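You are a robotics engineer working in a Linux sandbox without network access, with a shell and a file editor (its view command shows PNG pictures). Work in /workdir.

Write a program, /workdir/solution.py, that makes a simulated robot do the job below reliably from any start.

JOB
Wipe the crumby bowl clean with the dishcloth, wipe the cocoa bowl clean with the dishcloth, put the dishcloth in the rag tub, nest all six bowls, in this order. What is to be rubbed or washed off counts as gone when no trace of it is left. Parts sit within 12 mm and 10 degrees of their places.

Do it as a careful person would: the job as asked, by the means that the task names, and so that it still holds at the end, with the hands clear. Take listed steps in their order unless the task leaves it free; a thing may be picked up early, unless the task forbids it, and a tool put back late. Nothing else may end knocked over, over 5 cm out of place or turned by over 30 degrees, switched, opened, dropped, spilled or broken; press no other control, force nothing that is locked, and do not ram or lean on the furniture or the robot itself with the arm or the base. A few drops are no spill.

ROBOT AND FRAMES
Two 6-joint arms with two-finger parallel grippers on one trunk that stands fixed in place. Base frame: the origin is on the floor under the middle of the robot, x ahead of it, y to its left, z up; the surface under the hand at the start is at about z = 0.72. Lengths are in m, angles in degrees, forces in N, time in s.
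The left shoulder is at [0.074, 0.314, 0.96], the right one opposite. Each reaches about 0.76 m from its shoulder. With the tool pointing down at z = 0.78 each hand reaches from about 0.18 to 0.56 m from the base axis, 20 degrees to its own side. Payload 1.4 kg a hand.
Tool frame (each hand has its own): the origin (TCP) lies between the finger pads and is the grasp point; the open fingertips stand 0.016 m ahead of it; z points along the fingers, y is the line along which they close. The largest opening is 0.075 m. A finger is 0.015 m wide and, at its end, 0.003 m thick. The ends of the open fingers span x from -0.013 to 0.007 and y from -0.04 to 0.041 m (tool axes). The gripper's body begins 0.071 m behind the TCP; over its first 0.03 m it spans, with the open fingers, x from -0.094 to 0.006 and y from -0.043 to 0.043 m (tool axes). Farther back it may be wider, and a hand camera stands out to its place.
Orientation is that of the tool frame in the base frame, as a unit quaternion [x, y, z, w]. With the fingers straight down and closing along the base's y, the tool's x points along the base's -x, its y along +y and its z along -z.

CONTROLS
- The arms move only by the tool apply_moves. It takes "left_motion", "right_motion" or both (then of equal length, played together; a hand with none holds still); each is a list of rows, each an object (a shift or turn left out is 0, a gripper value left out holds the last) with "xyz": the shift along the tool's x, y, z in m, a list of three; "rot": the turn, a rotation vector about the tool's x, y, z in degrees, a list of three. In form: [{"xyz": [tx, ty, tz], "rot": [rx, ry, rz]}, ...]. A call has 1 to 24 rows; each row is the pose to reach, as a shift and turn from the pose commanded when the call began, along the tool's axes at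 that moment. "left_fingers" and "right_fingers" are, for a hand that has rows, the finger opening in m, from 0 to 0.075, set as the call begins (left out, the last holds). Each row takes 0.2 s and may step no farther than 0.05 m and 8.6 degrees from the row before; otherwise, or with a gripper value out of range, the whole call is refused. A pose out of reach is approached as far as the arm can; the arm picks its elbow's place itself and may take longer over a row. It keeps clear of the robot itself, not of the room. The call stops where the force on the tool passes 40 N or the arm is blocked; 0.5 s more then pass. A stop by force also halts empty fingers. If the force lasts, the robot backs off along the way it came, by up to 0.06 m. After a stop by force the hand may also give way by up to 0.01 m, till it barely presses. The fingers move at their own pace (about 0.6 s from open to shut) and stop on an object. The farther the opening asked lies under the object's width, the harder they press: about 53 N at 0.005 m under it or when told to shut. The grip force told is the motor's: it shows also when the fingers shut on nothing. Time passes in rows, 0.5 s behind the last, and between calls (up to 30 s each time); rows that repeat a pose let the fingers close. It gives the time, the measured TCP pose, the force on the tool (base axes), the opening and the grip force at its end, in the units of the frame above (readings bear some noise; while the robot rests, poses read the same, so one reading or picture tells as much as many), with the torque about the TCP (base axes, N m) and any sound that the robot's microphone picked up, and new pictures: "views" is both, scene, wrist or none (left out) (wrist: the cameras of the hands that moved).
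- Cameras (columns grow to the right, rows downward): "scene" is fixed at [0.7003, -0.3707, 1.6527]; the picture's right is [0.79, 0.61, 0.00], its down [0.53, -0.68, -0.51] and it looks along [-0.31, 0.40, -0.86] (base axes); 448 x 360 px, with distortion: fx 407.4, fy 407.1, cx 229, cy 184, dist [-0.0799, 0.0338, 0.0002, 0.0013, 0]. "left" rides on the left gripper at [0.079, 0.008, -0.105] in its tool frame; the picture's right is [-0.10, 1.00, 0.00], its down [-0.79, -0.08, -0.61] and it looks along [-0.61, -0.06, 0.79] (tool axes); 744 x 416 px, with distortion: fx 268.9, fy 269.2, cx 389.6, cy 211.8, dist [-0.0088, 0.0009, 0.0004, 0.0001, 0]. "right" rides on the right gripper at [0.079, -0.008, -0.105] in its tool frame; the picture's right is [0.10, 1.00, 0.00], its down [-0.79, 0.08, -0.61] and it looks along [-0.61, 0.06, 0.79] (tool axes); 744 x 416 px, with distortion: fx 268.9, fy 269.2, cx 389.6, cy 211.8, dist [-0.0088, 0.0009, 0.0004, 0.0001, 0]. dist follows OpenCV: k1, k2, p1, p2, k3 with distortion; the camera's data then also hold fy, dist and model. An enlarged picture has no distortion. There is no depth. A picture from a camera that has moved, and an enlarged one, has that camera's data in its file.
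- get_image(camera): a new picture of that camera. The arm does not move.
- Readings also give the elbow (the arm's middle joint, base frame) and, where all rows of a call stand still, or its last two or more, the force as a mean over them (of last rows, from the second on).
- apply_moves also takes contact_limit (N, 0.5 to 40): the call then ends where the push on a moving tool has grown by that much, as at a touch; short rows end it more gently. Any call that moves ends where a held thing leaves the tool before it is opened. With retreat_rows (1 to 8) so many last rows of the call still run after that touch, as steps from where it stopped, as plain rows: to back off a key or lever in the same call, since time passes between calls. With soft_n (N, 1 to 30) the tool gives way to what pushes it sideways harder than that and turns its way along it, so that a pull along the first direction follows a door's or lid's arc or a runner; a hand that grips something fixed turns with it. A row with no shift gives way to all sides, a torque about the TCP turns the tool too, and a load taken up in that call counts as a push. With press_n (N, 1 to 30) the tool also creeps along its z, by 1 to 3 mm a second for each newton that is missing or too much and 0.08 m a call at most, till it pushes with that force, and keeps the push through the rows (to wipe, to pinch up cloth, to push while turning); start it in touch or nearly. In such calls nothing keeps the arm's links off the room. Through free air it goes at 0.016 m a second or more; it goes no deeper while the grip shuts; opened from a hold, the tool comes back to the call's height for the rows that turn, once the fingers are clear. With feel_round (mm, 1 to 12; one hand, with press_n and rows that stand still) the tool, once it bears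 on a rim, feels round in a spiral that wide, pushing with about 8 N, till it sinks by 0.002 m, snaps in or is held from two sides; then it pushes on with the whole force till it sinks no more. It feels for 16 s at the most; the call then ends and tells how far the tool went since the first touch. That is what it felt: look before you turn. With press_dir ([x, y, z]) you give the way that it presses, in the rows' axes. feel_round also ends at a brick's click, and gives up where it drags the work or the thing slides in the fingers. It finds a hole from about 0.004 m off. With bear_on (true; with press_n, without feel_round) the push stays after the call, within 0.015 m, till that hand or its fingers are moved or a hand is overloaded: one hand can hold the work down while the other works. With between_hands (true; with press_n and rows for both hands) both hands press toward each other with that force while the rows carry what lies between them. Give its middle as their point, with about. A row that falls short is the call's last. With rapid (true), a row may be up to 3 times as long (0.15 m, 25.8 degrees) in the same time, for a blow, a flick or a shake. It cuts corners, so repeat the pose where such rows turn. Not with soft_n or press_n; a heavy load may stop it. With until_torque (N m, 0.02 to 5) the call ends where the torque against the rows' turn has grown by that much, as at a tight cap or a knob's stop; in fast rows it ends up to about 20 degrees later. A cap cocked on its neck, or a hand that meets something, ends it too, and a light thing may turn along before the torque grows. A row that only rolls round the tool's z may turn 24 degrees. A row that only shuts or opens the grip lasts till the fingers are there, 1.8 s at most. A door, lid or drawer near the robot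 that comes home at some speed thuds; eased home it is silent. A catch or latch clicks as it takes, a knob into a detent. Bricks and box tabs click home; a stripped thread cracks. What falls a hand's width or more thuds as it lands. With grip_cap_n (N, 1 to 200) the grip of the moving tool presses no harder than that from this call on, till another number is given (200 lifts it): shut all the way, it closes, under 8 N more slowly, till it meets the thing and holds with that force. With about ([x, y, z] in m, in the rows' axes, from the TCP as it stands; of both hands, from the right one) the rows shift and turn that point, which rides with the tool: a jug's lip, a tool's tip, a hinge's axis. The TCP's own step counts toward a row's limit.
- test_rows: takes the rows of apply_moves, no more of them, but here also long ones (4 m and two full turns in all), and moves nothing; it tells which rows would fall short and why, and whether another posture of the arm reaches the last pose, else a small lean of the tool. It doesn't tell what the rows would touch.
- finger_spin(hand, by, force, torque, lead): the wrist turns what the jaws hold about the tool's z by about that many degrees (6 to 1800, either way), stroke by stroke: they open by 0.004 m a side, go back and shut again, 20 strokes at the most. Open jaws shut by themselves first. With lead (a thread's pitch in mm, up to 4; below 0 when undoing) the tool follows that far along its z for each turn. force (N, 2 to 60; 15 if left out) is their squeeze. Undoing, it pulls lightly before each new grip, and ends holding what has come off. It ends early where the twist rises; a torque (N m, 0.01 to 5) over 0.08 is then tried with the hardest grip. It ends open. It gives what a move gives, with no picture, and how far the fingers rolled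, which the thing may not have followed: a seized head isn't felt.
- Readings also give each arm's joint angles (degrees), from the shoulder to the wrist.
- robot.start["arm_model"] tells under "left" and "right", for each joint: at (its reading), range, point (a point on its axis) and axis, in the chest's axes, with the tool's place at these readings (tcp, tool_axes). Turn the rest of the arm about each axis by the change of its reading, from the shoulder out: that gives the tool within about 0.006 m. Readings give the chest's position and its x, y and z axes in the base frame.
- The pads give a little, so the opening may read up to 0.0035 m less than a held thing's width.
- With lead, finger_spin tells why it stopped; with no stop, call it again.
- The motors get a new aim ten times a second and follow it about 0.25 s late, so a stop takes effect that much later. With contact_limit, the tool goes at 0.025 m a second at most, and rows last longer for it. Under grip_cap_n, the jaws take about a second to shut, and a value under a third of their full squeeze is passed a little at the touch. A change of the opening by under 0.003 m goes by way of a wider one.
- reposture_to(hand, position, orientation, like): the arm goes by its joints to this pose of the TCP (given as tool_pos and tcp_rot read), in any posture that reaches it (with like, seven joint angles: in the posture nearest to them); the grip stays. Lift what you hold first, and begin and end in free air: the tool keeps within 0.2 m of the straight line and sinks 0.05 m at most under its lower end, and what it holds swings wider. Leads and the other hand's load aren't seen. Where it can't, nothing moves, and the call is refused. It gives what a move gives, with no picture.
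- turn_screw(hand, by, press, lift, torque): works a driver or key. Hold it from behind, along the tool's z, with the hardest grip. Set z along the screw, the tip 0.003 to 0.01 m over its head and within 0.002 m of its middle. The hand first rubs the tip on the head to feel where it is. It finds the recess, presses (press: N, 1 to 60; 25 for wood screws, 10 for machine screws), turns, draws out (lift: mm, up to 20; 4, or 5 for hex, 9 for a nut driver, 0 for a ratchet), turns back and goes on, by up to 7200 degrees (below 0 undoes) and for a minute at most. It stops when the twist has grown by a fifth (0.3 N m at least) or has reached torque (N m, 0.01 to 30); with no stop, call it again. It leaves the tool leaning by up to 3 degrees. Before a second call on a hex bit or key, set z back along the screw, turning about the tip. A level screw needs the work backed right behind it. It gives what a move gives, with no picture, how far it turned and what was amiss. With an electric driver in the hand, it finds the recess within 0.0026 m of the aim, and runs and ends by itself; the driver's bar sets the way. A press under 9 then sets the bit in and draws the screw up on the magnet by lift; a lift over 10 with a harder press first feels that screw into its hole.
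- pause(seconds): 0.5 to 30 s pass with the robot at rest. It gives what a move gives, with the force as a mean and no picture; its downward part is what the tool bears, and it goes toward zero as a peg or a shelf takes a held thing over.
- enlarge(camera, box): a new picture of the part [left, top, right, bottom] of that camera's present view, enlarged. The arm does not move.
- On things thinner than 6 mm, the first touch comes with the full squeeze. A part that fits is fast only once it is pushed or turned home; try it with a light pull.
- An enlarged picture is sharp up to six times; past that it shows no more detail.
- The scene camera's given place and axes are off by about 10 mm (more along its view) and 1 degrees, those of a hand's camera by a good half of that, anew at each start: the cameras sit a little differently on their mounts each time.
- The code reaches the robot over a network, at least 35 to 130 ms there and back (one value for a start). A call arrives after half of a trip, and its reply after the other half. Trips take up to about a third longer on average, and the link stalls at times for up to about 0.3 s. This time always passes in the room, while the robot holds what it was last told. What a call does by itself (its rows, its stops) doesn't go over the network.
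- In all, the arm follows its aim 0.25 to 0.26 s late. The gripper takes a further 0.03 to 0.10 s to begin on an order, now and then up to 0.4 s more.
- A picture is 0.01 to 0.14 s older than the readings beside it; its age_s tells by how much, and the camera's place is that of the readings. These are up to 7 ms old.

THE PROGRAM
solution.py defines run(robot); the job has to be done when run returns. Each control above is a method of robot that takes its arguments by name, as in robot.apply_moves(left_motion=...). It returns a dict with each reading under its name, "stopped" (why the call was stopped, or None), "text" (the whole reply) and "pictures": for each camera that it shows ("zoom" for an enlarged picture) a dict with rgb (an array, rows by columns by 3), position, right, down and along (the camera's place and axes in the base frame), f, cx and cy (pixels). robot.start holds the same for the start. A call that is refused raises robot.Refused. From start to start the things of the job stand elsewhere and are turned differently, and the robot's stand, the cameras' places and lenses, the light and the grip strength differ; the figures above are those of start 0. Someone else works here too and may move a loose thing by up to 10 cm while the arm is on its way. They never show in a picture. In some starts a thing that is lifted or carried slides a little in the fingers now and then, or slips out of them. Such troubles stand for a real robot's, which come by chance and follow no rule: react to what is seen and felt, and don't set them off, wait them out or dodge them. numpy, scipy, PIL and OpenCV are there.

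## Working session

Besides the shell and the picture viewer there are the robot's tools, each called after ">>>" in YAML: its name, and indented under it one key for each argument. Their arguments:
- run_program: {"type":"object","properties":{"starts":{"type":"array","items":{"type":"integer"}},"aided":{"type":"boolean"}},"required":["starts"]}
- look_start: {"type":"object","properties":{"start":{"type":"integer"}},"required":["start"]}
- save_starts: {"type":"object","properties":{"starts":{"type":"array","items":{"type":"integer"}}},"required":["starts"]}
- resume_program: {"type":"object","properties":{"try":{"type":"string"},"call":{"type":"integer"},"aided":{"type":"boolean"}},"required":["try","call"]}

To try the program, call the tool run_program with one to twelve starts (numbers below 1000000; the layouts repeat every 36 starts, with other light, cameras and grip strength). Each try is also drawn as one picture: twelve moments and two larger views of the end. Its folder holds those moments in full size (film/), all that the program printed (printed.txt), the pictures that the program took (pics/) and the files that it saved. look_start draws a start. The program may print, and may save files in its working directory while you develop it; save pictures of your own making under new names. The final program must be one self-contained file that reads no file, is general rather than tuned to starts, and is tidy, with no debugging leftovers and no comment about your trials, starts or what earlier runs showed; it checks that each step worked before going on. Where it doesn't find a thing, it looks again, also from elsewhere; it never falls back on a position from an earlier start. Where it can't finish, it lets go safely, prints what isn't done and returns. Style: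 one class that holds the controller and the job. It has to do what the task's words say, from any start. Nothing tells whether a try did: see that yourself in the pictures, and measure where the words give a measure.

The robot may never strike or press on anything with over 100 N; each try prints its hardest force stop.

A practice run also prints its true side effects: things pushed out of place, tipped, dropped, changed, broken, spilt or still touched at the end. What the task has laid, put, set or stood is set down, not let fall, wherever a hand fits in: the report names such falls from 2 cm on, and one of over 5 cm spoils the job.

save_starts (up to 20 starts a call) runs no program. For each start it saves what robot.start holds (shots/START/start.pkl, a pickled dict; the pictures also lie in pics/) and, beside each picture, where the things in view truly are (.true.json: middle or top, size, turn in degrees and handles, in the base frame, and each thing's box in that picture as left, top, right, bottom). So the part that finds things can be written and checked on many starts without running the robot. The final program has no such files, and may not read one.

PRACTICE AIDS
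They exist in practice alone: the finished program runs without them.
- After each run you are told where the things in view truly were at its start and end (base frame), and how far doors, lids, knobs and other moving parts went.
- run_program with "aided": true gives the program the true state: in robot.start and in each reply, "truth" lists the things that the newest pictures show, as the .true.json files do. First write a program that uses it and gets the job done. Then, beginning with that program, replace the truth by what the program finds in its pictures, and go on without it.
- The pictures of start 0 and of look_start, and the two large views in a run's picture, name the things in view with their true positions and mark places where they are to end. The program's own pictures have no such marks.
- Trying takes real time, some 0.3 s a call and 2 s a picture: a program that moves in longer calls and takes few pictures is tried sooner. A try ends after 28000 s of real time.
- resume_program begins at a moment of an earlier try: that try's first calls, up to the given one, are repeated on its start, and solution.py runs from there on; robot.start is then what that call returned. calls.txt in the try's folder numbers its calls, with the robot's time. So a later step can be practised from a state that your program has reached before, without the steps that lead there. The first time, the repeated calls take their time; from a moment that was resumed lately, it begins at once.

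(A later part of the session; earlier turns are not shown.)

```bash
cd /workdir && cat src/2_vis.py
```

```text
# ---------------------------------------------------------------- pictures

def make_view(picture):
    """A picture with its camera and its field of edges (double-angle form, length 0 to 1)."""
    view = SimpleNamespace(
        rgb=picture["rgb"], eye=np.array(picture["position"], float),
        axes=np.array([picture["right"], picture["down"], picture["along"]], float),
        f=np.array([picture["f"], picture.get("fy", picture["f"])]),
        centre=np.array([picture["cx"], picture["cy"]]),
        dist=np.array(picture.get("dist", np.zeros(5)), float))
    view.pivot = view.eye
    view.clear = np.zeros(view.rgb.shape[:2], np.uint8)
    view.clear[2:-2, 2:-2] = 1
    grey = np.log(view.rgb.astype(np.float32).mean(axis=2) + 15)
    fine = cv2.GaussianBlur(grey, (0, 0), 0.8) - cv2.GaussianBlur(grey, (0, 0), 3.0)
    gx, gy = cv2.Scharr(fine, -1, 1, 0) / 32, cv2.Scharr(fine, -1, 0, 1) / 32
    power = gx * gx + gy * gy
    local = cv2.GaussianBlur(power, (0, 0), 3.0)
    floor = max(0.006, 2.2 * float(np.sqrt(np.percentile(power, 30))))
    view.edges = np.dstack([gx * gx - gy * gy, 2 * gx * gy]) / (power + 0.6 * local + floor ** 2)[..., None]
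    return view


def project(view, points):
    local = (points - view.eye) @ view.axes.T
    depth = np.maximum(local[..., 2], 1e-3)
    x, y = np.clip(local[..., 0] / depth, -2, 2), np.clip(local[..., 1] / depth, -2, 2)
    k1, k2, p1, p2, _ = view.dist
    r2 = x * x + y * y
    gain = 1 + r2 * (k1 + r2 * k2)
    return view.centre + view.f * np.stack([x * gain + 2 * p1 * x * y + p2 * (r2 + 2 * x * x),
                                            y * gain + 2 * p2 * x * y + p1 * (r2 + 2 * y * y)], -1)


def rays(view, pixels):
    matrix = np.array([[view.f[0], 0, view.centre[0]], [0, view.f[1], view.centre[1]], [0, 0, 1]])
    flat = cv2.undistortPoints(np.asarray(pixels, float).reshape(-1, 1, 2), matrix, view.dist)[:, 0]
    return unit(np.column_stack([flat, np.ones(len(flat))]) @ view.axes)


def sample(image, pixels):
    grid = pixels.reshape(-1, pixels.shape[-2], 2).astype(np.float32)
    parts = [cv2.remap(image, grid[i:i + 30000], None, cv2.INTER_LINEAR) for i in range(0, len(grid), 30000)]
    return np.concatenate(parts).reshape(pixels.shape[:-1] + image.shape[2:])


def on_plane(view, pixels, height):
    direction = rays(view, pixels)
    return view.eye + direction * ((height - view.eye[2]) / np.minimum(direction[:, 2], -0.05))[:, None]


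def hide(view, points, margin=0):
    """Takes the outline of these points out of the part of the picture that is searched."""
    hull = cv2.convexHull(project(view, points).astype(np.int32))
    cv2.fillConvexPoly(view.clear, hull, 0)
    if margin:
        cv2.polylines(view.clear, [hull], True, 0, 2 * margin)


def hide_gripper(view, pose, opening):
    half = opening / 2
    finger = np.array([[0.008, half - 0.002, 0.017], [0.008, half + 0.006, 0.017], [-0.015, half - 0.002, 0.016],
                       [-0.004, half + 0.030, -0.045], [-0.004, half + 0.034, -0.066],
                       [-0.06, half - 0.002, -0.06], [-0.06, half + 0.032, -0.066]])
    body = np.array([[x, y, -0.06] for x in (-0.006, -0.2) for y in (-0.06, 0.06)])
    for part in (finger, finger * [1, -1, 1], body):
        hide(view, pose[0] + part @ pose[1].T)


def find_tip(grey, near):
    """Pixel of the dark fingertip that points up near the expected pixel."""
    u, v = np.round(near).astype(int)
    patch = cv2.GaussianBlur(grey[v - 35:v + 55, u - 55:u + 55], (0, 0), 0.8)
    dark, light = np.percentile(patch[55:], 12), np.percentile(patch[:45], 60)
    mask = (patch < dark + 0.42 * (light - dark)).astype(np.uint8)
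    labels = cv2.connectedComponents(cv2.morphologyEx(mask, cv2.MORPH_OPEN, np.ones((3, 3))))[1]
    bottom = labels[-1][labels[-1] > 0]
    if not len(bottom):
        return None
    rows, columns = np.nonzero(labels == np.bincount(bottom).argmax())
    top = rows <= rows.min() + 2
    if rows.min() == 0 or np.ptp(columns[top]) > 10:
        return None
    return np.array([u - 55 + columns[top].mean(), v - 35 + rows.min()])


def outline(view, points):
    """Pixels of closed curves and their outward normals in the picture."""
    pixels = project(view, points)
    along = unit(np.roll(pixels, -1, -2) - np.roll(pixels, 1, -2))
    return pixels, np.stack([-along[..., 1], along[..., 0]], -1)


def agreement(edges, pixels, normals):
    field = sample(edges, pixels)
    nx, ny = normals[..., 0], normals[..., 1]
    return field[..., 0] * (nx * nx - ny * ny) + 2 * field[..., 1] * nx * ny


def tilted(points, tilt, pivot):
    """Points of a level world in the frame of the readings, which is tilted about pivot."""
    return (points - pivot) @ turn([tilt[0], tilt[1], 0.0]) + pivot


def fit_rim(view, radius, start, prior, spread, pivot):
    """Fits the centre and tilt of a rolled rim to the edges near a first guess.

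    The tilt is about pivot (the hand's own error), or without one about the rim's centre.
    """
    state = np.array(start, float)
    circle = ring(120) * (radius - BEAD)
    steps = np.linspace(-1, 1, 15)

    def points(values):
        return tilted(values[:3] + circle, values[3:], values[:3] if pivot is None else pivot)

    for reach in (3.0, 2.4, 1.8, 1.4, 1.0, 0.8, 0.8, 0.8):
        rim = points(state)
        pixels, normals = outline(view, rim)
        pixels, normals = pixels[:, None], normals[:, None]
        across = unit(np.cross(np.roll(rim, -1, 0) - np.roll(rim, 1, 0), rim - view.eye))
        bead = np.abs(((project(view, rim + BEAD * across)[:, None] - pixels) * normals).sum(2)).clip(1.0, 20.0)
        shifts = steps * reach * np.maximum(bead, 1.4)
        outer, inner = (agreement(view.edges, pixels + (shifts + side * bead)[..., None] * normals, normals).clip(0)
                        for side in (1, -1))
        seen = sample(view.clear, pixels) > 0
        match = (0.6 * outer + 0.4 * inner) * seen
        weight = match ** 4 * np.exp(-steps ** 2)
        miss = (weight * shifts).sum(1) / (weight.sum(1) + 1e-9)
        trust = (match.max(1) / shifts[:, -1]) ** 2
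        slope = np.hstack([((project(view, points(state + 1e-4 * axis))[:, None] - pixels) * normals).sum(2) / 1e-4
                           for axis in np.eye(5)])
        state += np.linalg.solve(slope.T @ (trust[:, None] * slope) + np.diag(spread ** -2.0),
                                 slope.T @ (trust * miss) + (prior - state) / spread ** 2)
    band = pixels + (np.linspace(-1.3, 1.3, 9) * bead)[..., None] * normals
    strength = np.linalg.norm(sample(view.edges, band), axis=-1)
    aligned = (agreement(view.edges, band, normals) / (strength + 1e-6)).clip(0) ** 8
    support = np.clip((strength * (1.3 * aligned - 0.3)).mean(1) / 0.25, -1, 1) @ seen[:, 0]
    surprise = float((((state - prior) / spread)[2:] ** 2).sum())
    rim = points(state)
    return SimpleNamespace(centre=state[:3], tilt=state[3:], rim=rim, normal=turn([*state[3:], 0.0])[2],
                           seen=seen.mean(), score=support / max(seen.sum(), 60) - 0.025 * surprise)


def find_rims(view, radius, near, span, doubt=(0.007, 0.05), tilt=(0.0, 0.0), loose=False, count=6):
    """Fits, best first, of a rim of this radius within span of a guessed centre.

    doubt is that of the height and of the tilt; a loose rim may be tilted by itself.
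    """
    distance = np.linalg.norm(near - view.eye)
    step = float(np.clip(distance * 0.016, 0.0025, 0.0055))
    xs, ys = (np.arange(-int(half / step), int(half / step) + 1) * step for half in np.broadcast_to(span, 2))
    flat = near + np.stack(np.meshgrid(xs, ys, [0.0], indexing="ij"), -1)[:, :, 0]
    scale_doubt = (doubt[0] + doubt[1] * apart(near, view.pivot)) / max(view.eye[2] - near[2], 0.05)
    layers = int(np.clip(round(1.5 * scale_doubt * radius / step), 0, 3))
    depths = np.arange(-layers, layers + 1)[:, None] * step / radius
    centres = flat[:, :, None] + depths * (flat - view.eye)[:, :, None]
    edges = cv2.GaussianBlur(view.edges * view.clear[..., None], (0, 0), max(0.8, 0.55 * step * view.f[0] / distance))
    circle = ring(36) * (radius - BEAD)
    scores = np.zeros(centres.shape[:3], np.float32)
    for index, row in enumerate(centres[..., None, :]):
        pixels, normals = outline(view, tilted(row + circle, tilt, row if loose else view.pivot))
        seen = sample(view.clear, pixels) > 0
        scores[index] = (agreement(edges, pixels, normals) * seen).sum(-1) / np.maximum(seen.sum(-1), 20)
    best = scores.max(2)
    peaks = sorted(map(tuple, np.argwhere(best >= cv2.dilate(best, np.ones((3, 3))))), key=lambda at: -best[at])
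    spread = np.array([0.2, 0.2, doubt[0], doubt[1], doubt[1]])
    fits = [fit_rim(view, radius, np.r_[centres[at][scores[at].argmax()], tilt], np.r_[flat[at], tilt], spread,
                    None if loose else view.pivot) for at in peaks[:count]]
    return sorted(fits, key=lambda fit: -fit.score)


def whiteness(view, fit):
    """How light the duller parts inside a rim are, against the table round it."""
    grey = view.rgb.astype(np.float32).mean(axis=2)
    middle = fit.rim.mean(0)
    levels = []
    for shares, percentile in (((0.6, 0.75, 0.88), 20), ((1.25, 1.4), 50)):
        pixels = np.array([project(view, middle + (fit.rim - middle) * share) for share in shares])
        seen = sample(view.clear, pixels) > 0
        levels.append(np.percentile(sample(grey, pixels)[seen], percentile) if seen.any() else np.nan)
    return levels[0] / levels[1]


def find_vessels(view, names):
    """The vessels that a wide view shows, as fits by name; a floor inside a rim is not taken for one."""
    fits = []
    for name in names:
        for fit in find_rims(view, RADIUS[name], level(view.eye) + [0.17, 0.0, rim_height(name)], (0.21, 0.33)):
            fit.name = name
            if fit.score > 0.4 and fit.seen > 0.45:
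                light = whiteness(view, fit)
                fit.score -= np.clip(0.95 - light if name == TUB else light - 0.95, 0, 0.3) * 2 * (name != TINY)
                fit.outline = project(view, fit.rim).astype(np.float32)
                fits += [fit] * bool(fit.score > 0.42)
    kept = []
    for fit in sorted(fits, key=lambda fit: -fit.score):
        if all(np.linalg.norm(fit.outline - other.outline, axis=1).mean() > 0.2 * np.ptp(fit.outline, axis=0).mean()
               for other in kept):
            kept.append(fit)
    found = {}
    for fit in kept:
        middle = tuple(map(float, fit.outline.mean(0)))
        if not any(cv2.pointPolygonTest(other.outline, middle, False) > 0
                   and cv2.contourArea(other.outline) > cv2.contourArea(fit.outline) for other in kept):
            found.setdefault(fit.name, fit)
    return found


def cloth_mask(view):
    """Pixels as red as the cloth, clean or soiled; crumbs, card and floor are yellower."""
    colour = np.log(cv2.GaussianBlur(view.rgb, (0, 0), 1.0).astype(np.float32) + 6)
    red, yellow = colour[..., 0] - colour[..., 1], colour[..., 1] - colour[..., 2]
    red, yellow = red - np.median(red), yellow - np.median(yellow)
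    mask = ((red - 0.7 * np.maximum(yellow, 0) > 0.2) & (colour[..., 0] > 3.5)).astype(np.uint8)
    mask = cv2.morphologyEx(mask, cv2.MORPH_OPEN, np.ones((3, 3)))
    return cv2.morphologyEx(mask, cv2.MORPH_CLOSE, cv2.getStructuringElement(cv2.MORPH_ELLIPSE, (13, 13)))


def find_cloth(view, height=TABLE + 0.008):
    """The largest cloth-coloured patch, laid out on the plane at this height, or None."""
    patches = []
    for contour in cv2.findContours(cloth_mask(view), cv2.RETR_EXTERNAL, cv2.CHAIN_APPROX_NONE)[0]:
        if cv2.contourArea(contour) < 200:
            continue
        pixels = contour[:, 0].astype(float)
        edge = on_plane(view, pixels, height)
        flat = (edge[:, :2] * 1000).astype(np.float32)
        moments = cv2.moments(flat)
        centre = np.array([moments["m10"], moments["m01"], 0.0]) / max(moments["m00"], 1.0) / 1000
        if 1500 < moments["m00"] < 45000 and apart(centre, view.eye) < 1.4 * (view.eye[2] - height):
            whole = sample(cv2.erode(view.clear, np.ones((5, 5))), pixels[None]).mean()
            patches.append(SimpleNamespace(centre=centre, edge=edge, area=moments["m00"] * 1e-6, whole=whole,
                                           yaw=np.radians(cv2.minAreaRect(flat)[2])))
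    return max(patches, key=lambda patch: patch.area, default=None)


def find_traces(view, name, fit):
    """Specks on a bowl's floor as offsets from its middle, and the share of the floor in sight."""
    scale, reach = 0.0004, RADIUS[name] * FLOOR_SHARE
    axis = np.arange(-reach - 0.008, reach + 0.008, scale)
    offsets = np.stack(np.meshgrid(axis, axis, [0.0]), -1)[:, :, 0]
    floor = fit.centre - UP * (HEIGHT[name] - BEAD - SHEET)
    pixels = project(view, tilted(floor + offsets, fit.tilt, view.pivot))
    inside = np.linalg.norm(offsets, axis=-1) < reach
    usable = inside & (cv2.erode(sample(view.clear, pixels), np.ones((9, 9))) > 0)
    colour = np.log(cv2.GaussianBlur(sample(view.rgb.astype(np.float32), pixels), (0, 0), 1.3) + 10)
    strokes = [np.ones((1, 19)), np.ones((19, 1)), np.eye(15), np.eye(15)[::-1]]
    marked = np.zeros_like(usable)
    for channel, least in ((colour.mean(axis=2), 0.035), (colour[..., 2] - colour[..., 0], 0.035)):
        depth = np.min([cv2.morphologyEx(channel, cv2.MORPH_BLACKHAT, stroke.astype(np.uint8))
                        for stroke in strokes], axis=0)
        marked |= depth > max(least, 3 * np.percentile(depth[inside], 80))
    marked = cv2.morphologyEx((marked & usable).astype(np.uint8), cv2.MORPH_OPEN, np.ones((2, 2))) > 0
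    return offsets[marked], usable.sum() / inside.sum()
```

```bash
cd /workdir && sed -n 1,420p src/3_job.py
```

```text
# ---------------------------------------------------------------- controller and job

class BowlJob:
    """Drives the two arms, keeps a map of the things on the table and does the steps in order."""

    STEPS = ("wipe the crumby bowl", "wipe the cocoa bowl", "put the dishcloth in the rag tub", "nest the bowls")
    LOOKOUTS = ((0.25, 0.27, 0.98, -8), (0.44, 0.25, 0.98, 8), (0.26, 0.08, 0.97, 0), (0.56, 0.22, 0.97, 24),
                (0.42, 0.06, 0.96, 14), (0.30, 0.30, 0.93, -12))  # x, y to the hand's side, z, lean

    def __init__(self, robot):
        self.robot = robot
        self.reading = robot.start
        self.lead = {hand: np.zeros(6) for hand in SHOULDER}  # joint commands less joint readings
        self.mount = {}  # each hand camera's place in its tool frame
        self.holding = dict.fromkeys(SHOULDER)
        self.in_hand = None  # rim centre and axis of the held bowl in the tool frame
        self.place = {}
        self.table_corners = []
        self.side_limits = [-0.40, 0.40]
        self.nest = [CRUMBY]
        self.wiper = None
        self.steps_done = 0

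    def run(self):
        try:
            self.survey(VESSELS + (CLOTH,))
            self.wiper = min(SHOULDER, key=lambda hand: sum(apart(SHOULDER[hand], self.known(name))
                                                            for name in (CLOTH, TUB, CRUMBY, COCOA)))
            for name in (CRUMBY, COCOA):
                self.bring_within_reach(name)
            for name in (CRUMBY, COCOA):
                self.wipe(name)
                self.steps_done += 1
            self.stow_cloth()
            self.steps_done += 1
            self.nest_bowls()
            self.steps_done += 1
        except (RuntimeError, self.robot.Refused) as trouble:
            print(f"Stopped: {trouble}.")
        self.clear_hands()
        left = self.STEPS[self.steps_done:]
        print("Not done: " + "; ".join(left) + "." if left else "All steps are done and checked.")

    def clear_hands(self):
        """Sets down whatever is still held and parks both arms."""
        for hand in sorted(SHOULDER, key=lambda hand: self.holding[hand] is None):
            try:
                if self.holds(hand):
                    self.put_aside(hand)
                self.park(hand)
            except (RuntimeError, self.robot.Refused) as trouble:
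                print(f"The {hand} hand is not parked: {trouble}.")

    # ------------------------------------------------------------ moving

    def pose(self, hand):
        return (np.array(self.reading[f"{hand}_tool_pos"]),
                Rotation.from_quat(self.reading[f"{hand}_tcp_rot"]).as_matrix())

    def opening(self, hand):
        return self.reading[f"{hand}_gripper_width"]

    def holds(self, hand):
        if self.opening(hand) < 0.0012:
            self.holding[hand] = None
        return self.holding[hand] is not None

    def send(self, hand, origin, poses, **options):
        """One call with these poses as rows from origin; true if it ran to its end."""
        rows = [{"xyz": (origin[1].T @ (position - origin[0])).tolist(),
                 "rot": np.degrees(turn_vector(origin[1].T @ rotation)).tolist()} for position, rotation in poses]
        self.reading = self.robot.apply_moves(**{f"{hand}_motion": rows}, **options)
        return not self.reading["stopped"] and not any("out of reach" in key for key in self.reading)

    def move(self, hand, path, fingers=None, touching=False):
        """Follows a path, leading each joint by its friction; true if it got to the end.

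        If the path may end in a touch, what the command then lies beyond the hand is kept in mind.
        """
        angles = posture(hand, self.pose(hand)).angles
        command = pose_of(hand, angles + self.lead[hand])
        rows, senses = [command], []
        for pose in path:
            previous, angles = angles, posture(hand, pose).angles
            sense = np.clip((angles - previous) / 0.002, -1, 1)
            added = line(rows[-1], pose_of(hand, angles + JOINT_LAG * sense), 0.049, 0.147)
            rows += added
            senses += [sense] * len(added)
        rows, senses = rows[1:], senses
        options = {} if fingers is None else {f"{hand}_fingers": fingers}
        size = int(np.ceil(len(rows) / np.ceil(len(rows) / 20)))
        for first in range(0, len(rows), size):
            part, sense = rows[first:first + size], senses[first:first + size][-1]
            before = posture(hand, self.pose(hand)).angles
            arrived = self.send(hand, command, part, **options)
            angles = posture(hand, self.pose(hand)).angles
            command = part[-1]
            lead = posture(hand, command).angles - angles
            if not touching:
                sliding = (np.abs(sense) == 1) & (np.abs(angles - before) > 0.006)
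                lead = np.where(sliding, JOINT_LAG * sense, np.clip(lead, -JOINT_LAG, JOINT_LAG))
            self.lead[hand] = lead if arrived else np.zeros(6)
            if not arrived:
                return False
        return True

    def go(self, hand, pose, step=0.04, **options):
        return self.move(hand, line(self.pose(hand), pose, step), **options)

    def grip(self, hand, opening):
        pose = self.pose(hand)
        self.send(hand, pose, [pose] * 2, **{f"{hand}_fingers": opening})

    def press(self, hand, force, path, **options):
        """Follows a level path while pushing straight down."""
        origin = self.pose(hand)
        arrived = self.send(hand, origin, path, press_n=force, press_dir=(-origin[1][2]).tolist(), **options)
        pose = self.pose(hand)
        self.lead[hand] = posture(hand, shifted(pose, -0.011 * UP)).angles - posture(hand, pose).angles
        return arrived

    def clearance(self, hand, pose, opening, ignore=(), inside=None):
        """Least gap between the hand and what is known round it; inside names a vessel it may enter."""
        points, radii = hand_balls(hand, pose, opening)
        x, y, z = points.T
        gaps = [z - TABLE + 0.01, y - self.side_limits[0], self.side_limits[1] - y,
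                np.maximum(x - PLATFORM_FRONT, np.maximum(z - PLATFORM_TOP, PLATFORM_BOTTOM - z))]
        for name, place in self.place.items():
            if name in ignore or name == CLOTH or name in self.holding.values():
                continue
            out, above = np.hypot(x - place[0], y - place[1]) - RADIUS[name], z - TABLE - HEIGHT[name]
            if name == inside:
                flare = FLARE.get(name, 0.15)
                gaps.append(np.where(above > 0, np.hypot(out, above),
                                     np.abs(out * np.cos(flare) - above * np.sin(flare))) - BEAD)
            else:
                gaps.append(np.maximum(out, above))
        others, sizes = hand_balls(OTHER[hand], self.parked(OTHER[hand]), 0.03)
        gaps.append((np.linalg.norm(points[:, None] - others[-12:], axis=2) - sizes[-12:]).min(1) - 0.03)
        return float((np.min(gaps, axis=0) - radii).min())

    def strain(self, hand, poses, opening, **around):
        """How awkward the worst of these poses is: about 1 is tight, 10 and more cannot be done."""
        free = min(freedom(hand, pose) for pose in poses)
        if free < 1.5:
            return 11.5 - free
        gap = min(self.clearance(hand, pose, opening, **around) for pose in poses)
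        if gap < 0.002:
            return 10.0 + (0.002 - gap) * 200
        return 2 * max(0.0, 1 - free / 18) ** 2 + 2 * max(0.0, 1 - gap / 0.03) ** 2

    def travel(self, hand, goal, fingers=None):
        """Takes the hand, empty or with the cloth, to a pose by a way that is clear."""
        if not np.allclose(self.pose(OTHER[hand])[0], self.parked(OTHER[hand])[0], atol=0.03):
            self.park(OTHER[hand])
        for _ in range(3):
            if self.move(hand, self.route(hand, goal, fingers), fingers):
                return
            if "leaves" not in str(self.reading["stopped"]):
                self.go(hand, backed(self.pose(hand), 0.02))
        raise RuntimeError(f"the {hand} hand cannot get where it has to go")

    def route(self, hand, goal, fingers):
        start = self.pose(hand)
        opening = max(self.opening(hand), fingers or 0.0)
        lowest = 0.87 if self.holding[hand] == CLOTH else 0.845
        middle = SHOULDER[hand] + [0.29, -0.2 * SHOULDER[hand][1], -0.02], pointing_down(0, 0.1)
        routes = []
        for rank, (height, via) in enumerate([(lowest, []), (0.89, []), (0.93, []), (lowest, [middle]),
                                              (0.92, [middle])]):
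            ends = [shifted(pose, UP * max(0.0, height - pose[0][2])) for pose in (start, goal)]
            stations = [start] + [ends[0]] * int(height - start[0][2] > 0.008) + via
            stations += [ends[1]] * int(height - goal[0][2] > 0.008) + [goal]
            path = [pose for a, b in zip(stations, stations[1:]) for pose in sweep(hand, a, b)]
            cost = self.strain(hand, path[1:-1] or path, opening) + 0.15 * rank
            routes.append((cost, rank, path))
            if cost < 2.2:
                break
        return min(routes)[2]

    @staticmethod
    def parked(hand):
        return SHOULDER[hand] + [0.16, 0.0, 0.02], pointing_down()

    def park(self, hand):
        goal = self.parked(hand)
        for _ in range(3):
            if np.allclose(self.pose(hand)[0], goal[0], atol=0.02) or self.move(hand, self.route(hand, goal, None)):
                return
        raise RuntimeError(f"the {hand} hand cannot get out of the way")

    # ------------------------------------------------------------ looking

    def snapshot(self, hand):
        return self.robot.get_image(camera=hand)["pictures"][hand], self.pose(hand), self.opening(hand)

    def calibrate(self, hand, shots):
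        """Finds the camera's true place on the hand from where the open fingertips show."""
        picture, pose, opening = shots[-1]
        view = make_view(picture)
        tips = np.array([[0.005, side * (opening / 2 + 0.0015), FINGERTIP] for side in (-1, 1)])
        greys = np.array([shot[0]["rgb"].mean(axis=2) for shot in shots], np.float32)
        stated, mounts = pose[1].T @ (view.eye - pose[0]), []
        for grey in (greys.mean(axis=0), greys.max(axis=0), *greys):
            pixels = [find_tip(grey, near) for near in project(view, pose[0] + tips @ pose[1].T)]
            if all(pixel is not None for pixel in pixels):
                planes = [np.eye(3) - np.outer(ray, ray) for ray in rays(view, pixels) @ pose[1]]
                mount = np.linalg.solve(sum(planes), sum(plane @ tip for plane, tip in zip(planes, tips)))
                if np.linalg.norm(planes[0] @ (tips[0] - mount)) < 0.0015 and np.abs(mount - stated).max() < 0.025:
                    mounts.append(mount)
        self.mount[hand] = np.median(mounts, axis=0) if mounts else stated

    def view_of(self, hand, shot):
        picture, pose, opening = shot
        view = make_view(picture)
        view.eye, view.pivot = pose[0] + pose[1] @ self.mount[hand], pose[0]
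        hide_gripper(view, pose, opening)
        if self.holding[hand] == CLOTH:
            view.clear[cv2.dilate(cloth_mask(view), np.ones((7, 7))) > 0] = 0
        return view

    def look(self, hand):
        return self.view_of(hand, self.snapshot(hand))

    def survey(self, wanted):
        """Looks over the table from one lookout after another till the wanted things are well seen."""
        sightings = []
        for first in range(0, len(self.LOOKOUTS), 2):
            for hand in sorted(SHOULDER, key=lambda hand: abs(self.pose(hand)[0][1])):
                if self.holding[hand] in BOWLS or self.holding[OTHER[hand]] in BOWLS:
                    continue
                shots, side = [], np.sign(SHOULDER[hand][1])
                for x, y, z, lean in self.LOOKOUTS[first:first + 2]:
                    self.travel(hand, (np.array([x, side * y, z]), pointing_down(0, np.radians(lean))))
                    shots.append(self.snapshot(hand))
                if hand not in self.mount:
                    self.calibrate(hand, [(self.robot.start["pictures"][hand],)] + shots)
                for shot in shots:
                    sightings += self.things_in(self.view_of(hand, shot), hand)
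            found = {}
            for worth, name, place in sorted(sightings, key=lambda sighting: -sighting[0]):
                if name not in found and all(apart(place, there) > 0.6 * (RADIUS[name] + RADIUS[other])
                                             for other, (_, there) in found.items() if CLOTH not in (name, other)):
                    found[name] = worth, place
            if all(name in found and found[name][0] > 0.5 for name in wanted):
                break
        for name, (_, place) in found.items():
            self.note(name, place)
        if not self.table_corners:
            self.table_corners = [place[:2] + 0.35 * RADIUS[name] * way[:2]
                                  for name, place in self.place.items() for way in ring(8)]
        return all(name in found for name in wanted)

    def things_in(self, view, hand):
        """Sightings as (worth, name, place); what is seen from straight above is worth most."""
        names = [name for name in VESSELS if name not in self.nest[1:]]
        things = [(fit.score * min(1.0, 0.3 + fit.seen), name, fit.centre)
                  for name, fit in find_vessels(view, names).items()]
        cloth = None if CLOTH in self.holding.values() else find_cloth(view)
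        if cloth:
            things.append((min(1.0, cloth.area / 0.006) * (0.3 + 0.6 * cloth.whole), CLOTH, cloth.centre))
        return [(worth - 0.2 * apart(place, view.eye) / (view.eye[2] - TABLE), name, place)
                for worth, name, place in things]

    def note(self, name, place):
        self.place[name] = level(place)
        self.side_limits = [min(self.side_limits[0], place[1] - RADIUS[name] - 0.06),
                            max(self.side_limits[1], min(place[1] + RADIUS[name] + 0.04, self.side_limits[1] + 0.3))]

    def known(self, name):
        if name not in self.place:
            self.search(name)
        return self.place[name]

    def search(self, name):
        if not self.survey([name]):
            raise RuntimeError(f"the {name} is not to be found")

    def sight(self, view, name, spans=(0.03, 0.13)):
        """The named vessel, standing level at or near its known place, or None."""
        for span in spans:
            for fit in find_rims(view, RADIUS[name], self.place[name] + UP * rim_height(name), span):
                on_another = any(apart(fit.centre, self.place[other]) < 0.75 * max(RADIUS[other], RADIUS[name])
                                 for other in VESSELS if other != name and other in self.place
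                                 and other not in self.nest[1:])
                if fit.score > 0.42 and fit.seen > 0.4 and not on_another:
                    self.note(name, fit.centre)
                    return fit
        return None

    def sight_nest(self, view, names, spans=(0.03, 0.13)):
        """Fits of nested rims by name, the outermost first, or None; unseen ones are left out."""
        for span in spans:
            readings = []
            for outer in find_rims(view, RADIUS[CRUMBY], self.place[CRUMBY] + UP * rim_height(CRUMBY), span):
                if outer.score < 0.33 or outer.seen < 0.25:
                    continue
                fits, last = {CRUMBY: outer}, outer.centre
                for depth, name in enumerate(names[1:], 1):
                    near = level(last) + UP * (outer.centre[2] + HEIGHT[name] - HEIGHT[CRUMBY] + depth * SHEET)
                    fit = find_rims(view, RADIUS[name], near, 0.011, (0.0015, 0.006), outer.tilt, count=2)[0]
                    if fit.score > 0.35 and fit.seen > 0.25:
                        fits[name], last = fit, fit.centre
                readings.append((sum(fit.score for fit in fits.values()), fits))
            if readings:
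                fits = max(readings, key=lambda reading: reading[0])[1]
                for name in self.nest:
                    self.note(name, fits[CRUMBY].centre)
                return fits
        return None

    def outlook(self, hand, point, distance=0.24):
        """The handiest pose from which the hand's camera sees a point from above, clear of the fingers."""
        now, poses = self.pose(hand), []
        outward = unit(level(point - SHOULDER[hand]))
        for yaw in np.radians(np.arange(-120, 121, 20)):
            for lean in np.radians((-15, 0, 12, 24, 36)):
                rotation = pointing_down(np.arctan2(outward[1], outward[0]) + yaw, lean, outward)
                sight_line = rotation @ unit(np.array([-0.27, 0.0, 0.96]))
                pose = point - distance * sight_line - rotation @ self.mount[hand], rotation
                cost = (self.strain(hand, [pose], self.opening(hand)) + 6 * (1 + sight_line[2])
                        + 0.4 * np.linalg.norm(turn_vector(now[1].T @ rotation)) + 100 * max(0, 0.84 - pose[0][2]))
                poses.append((cost, len(poses), pose))
        return min(poses)[2]

    # ------------------------------------------------------------ the cloth

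    def hover_and_sight(self, hand, name, plan):
        """Goes to the pose that plan gives for the vessel's place till the vessel is seen there."""
        for attempt in range(6):
            expected, pose = self.known(name), plan()
            if pose is None:
                return None
            self.travel(hand, pose)
            fit = self.sight(self.look(hand), name)
            if fit is None and attempt % 2 == 0:
                self.travel(hand, self.outlook(hand, expected + UP * rim_height(name), 0.3))
                self.sight(self.look(hand), name) or self.search(name)
            elif fit is None:
                self.search(name)
            elif apart(fit.centre, expected) < 0.03:
                return fit
        raise RuntimeError(f"the {name} cannot be seen from above")

    def pinch_rotation(self, hand, place, yaw, within):
        """The best way to stand on the cloth, with the fingers closing along one of its sides."""
        outward, options = unit(level(place - SHOULDER[hand])), []
        for quarter in range(4):
            for skew in np.radians((0, -15, 15, -30, 30)):
                for lean in np.radians((0, 8, 16, 24, 34)):
                    rotation = pointing_down(yaw + skew + quarter * np.pi / 2, lean, outward)
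                    poses = [(place + UP * (TABLE + lift), rotation) for lift in (0.02, 0.09, 0.14)]
                    cost = (self.strain(hand, poses, 0.06 if within is None else 0.04, inside=within)
                            + 2 * abs(skew) + lean * (3 + 6 * abs(rotation[:, 1] @ outward))
                            + 0.2 * abs(posture(hand, poses[0]).angles[5]))
                    options.append((cost, len(options), rotation))
        cost, _, rotation = min(options)
        if cost > 15:
            raise RuntimeError("the dishcloth is out of reach")
        return rotation

    def pick_cloth(self, hand):
        """Pinches the cloth up by its middle."""
        self.holding[hand] = None
        for _ in range(6):
            self.travel(hand, self.outlook(hand, self.known(CLOTH) + UP * TABLE, 0.27), 0.06)
            cloth = find_cloth(self.look(hand))
            if cloth is None:
                self.search(CLOTH)
                continue
            moved = apart(cloth.centre, self.place[CLOTH])
            self.note(CLOTH, cloth.centre)
            if moved > 0.04 and cloth.whole < 0.97:
                continue
            within = next((name for name in VESSELS if name in self.place
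                           and apart(cloth.centre, self.place[name]) < RADIUS[name] - 0.01), None)
            rotation = self.pinch_rotation(hand, cloth.centre, cloth.yaw, within)
            self.travel(hand, (cloth.centre + UP * (TABLE + 0.10), rotation), 0.06 if within is None else 0.04)
            cloth = find_cloth(self.look(hand))
            if cloth is None or apart(cloth.centre, self.place[CLOTH]) > 0.03:
                self.note(CLOTH, self.place[CLOTH] if cloth is None else cloth.centre)
                continue
            spot = (cloth.centre + self.place[CLOTH]) / 2
            self.go(hand, (spot + UP * (TABLE + 0.032), rotation), 0.02)
            self.press(hand, 6, [self.pose(hand)] * 12)
            self.press(hand, 4, [self.pose(hand)] * 2, **{f"{hand}_fingers": 0.0})
            self.holding[hand] = CLOTH
            self.go(hand, (spot + UP * (TABLE + 0.15), rotation))
            if self.holds(hand):
                return
        raise RuntimeError("the dishcloth cannot be picked up")

    def keep_cloth(self, hand):
        """True if the cloth was still in the hand; else it is taken up again from where it fell."""
        if self.holds(hand):
            return True
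        self.pick_cloth(hand)
        return False

    def cloth_moved(self, hand):
        if self.holding[hand] == CLOTH:
            self.place[CLOTH] = level(self.pose(hand)[0])

    def wipe_pose(self, hand, name, stance, offset, lift):
        """Fingertips at offset from the bowl's middle; a leaning hand swings more than it shifts."""
        yaw, lean = stance
        outward = unit(level(self.place[name] - SHOULDER[hand]))
        rotation = pointing_down(yaw, lean + min(9.0 * lean, 3.0) * (offset @ outward), outward)
        return self.place[name] + offset + UP * (TABLE + 0.005 + lift) - FINGERTIP * rotation[:, 2], rotation

    def wipe_stance(self, hand, name):
        """Yaw and lean with which the hand gets all over the bowl's floor, or None."""
        outward = unit(level(self.place[name] - SHOULDER[hand]))
        offsets = [turn(UP * angle) @ outward * self.stroke_radius(name) for angle in np.arange(4) * np.pi / 2]
        now, options = self.pose(hand)[1], []
        for yaw in np.arctan2(outward[1], outward[0]) + np.radians(np.arange(-105, 106, 15)):
            for lean in np.radians((0, 7, 14, 20)):
                poses = [self.wipe_pose(hand, name, (yaw, lean), offset, 0.0) for offset in offsets]
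                poses.append(self.wipe_pose(hand, name, (yaw, lean), np.zeros(3), 0.11))
                cost = self.strain(hand, poses, 0.005, inside=name)
```

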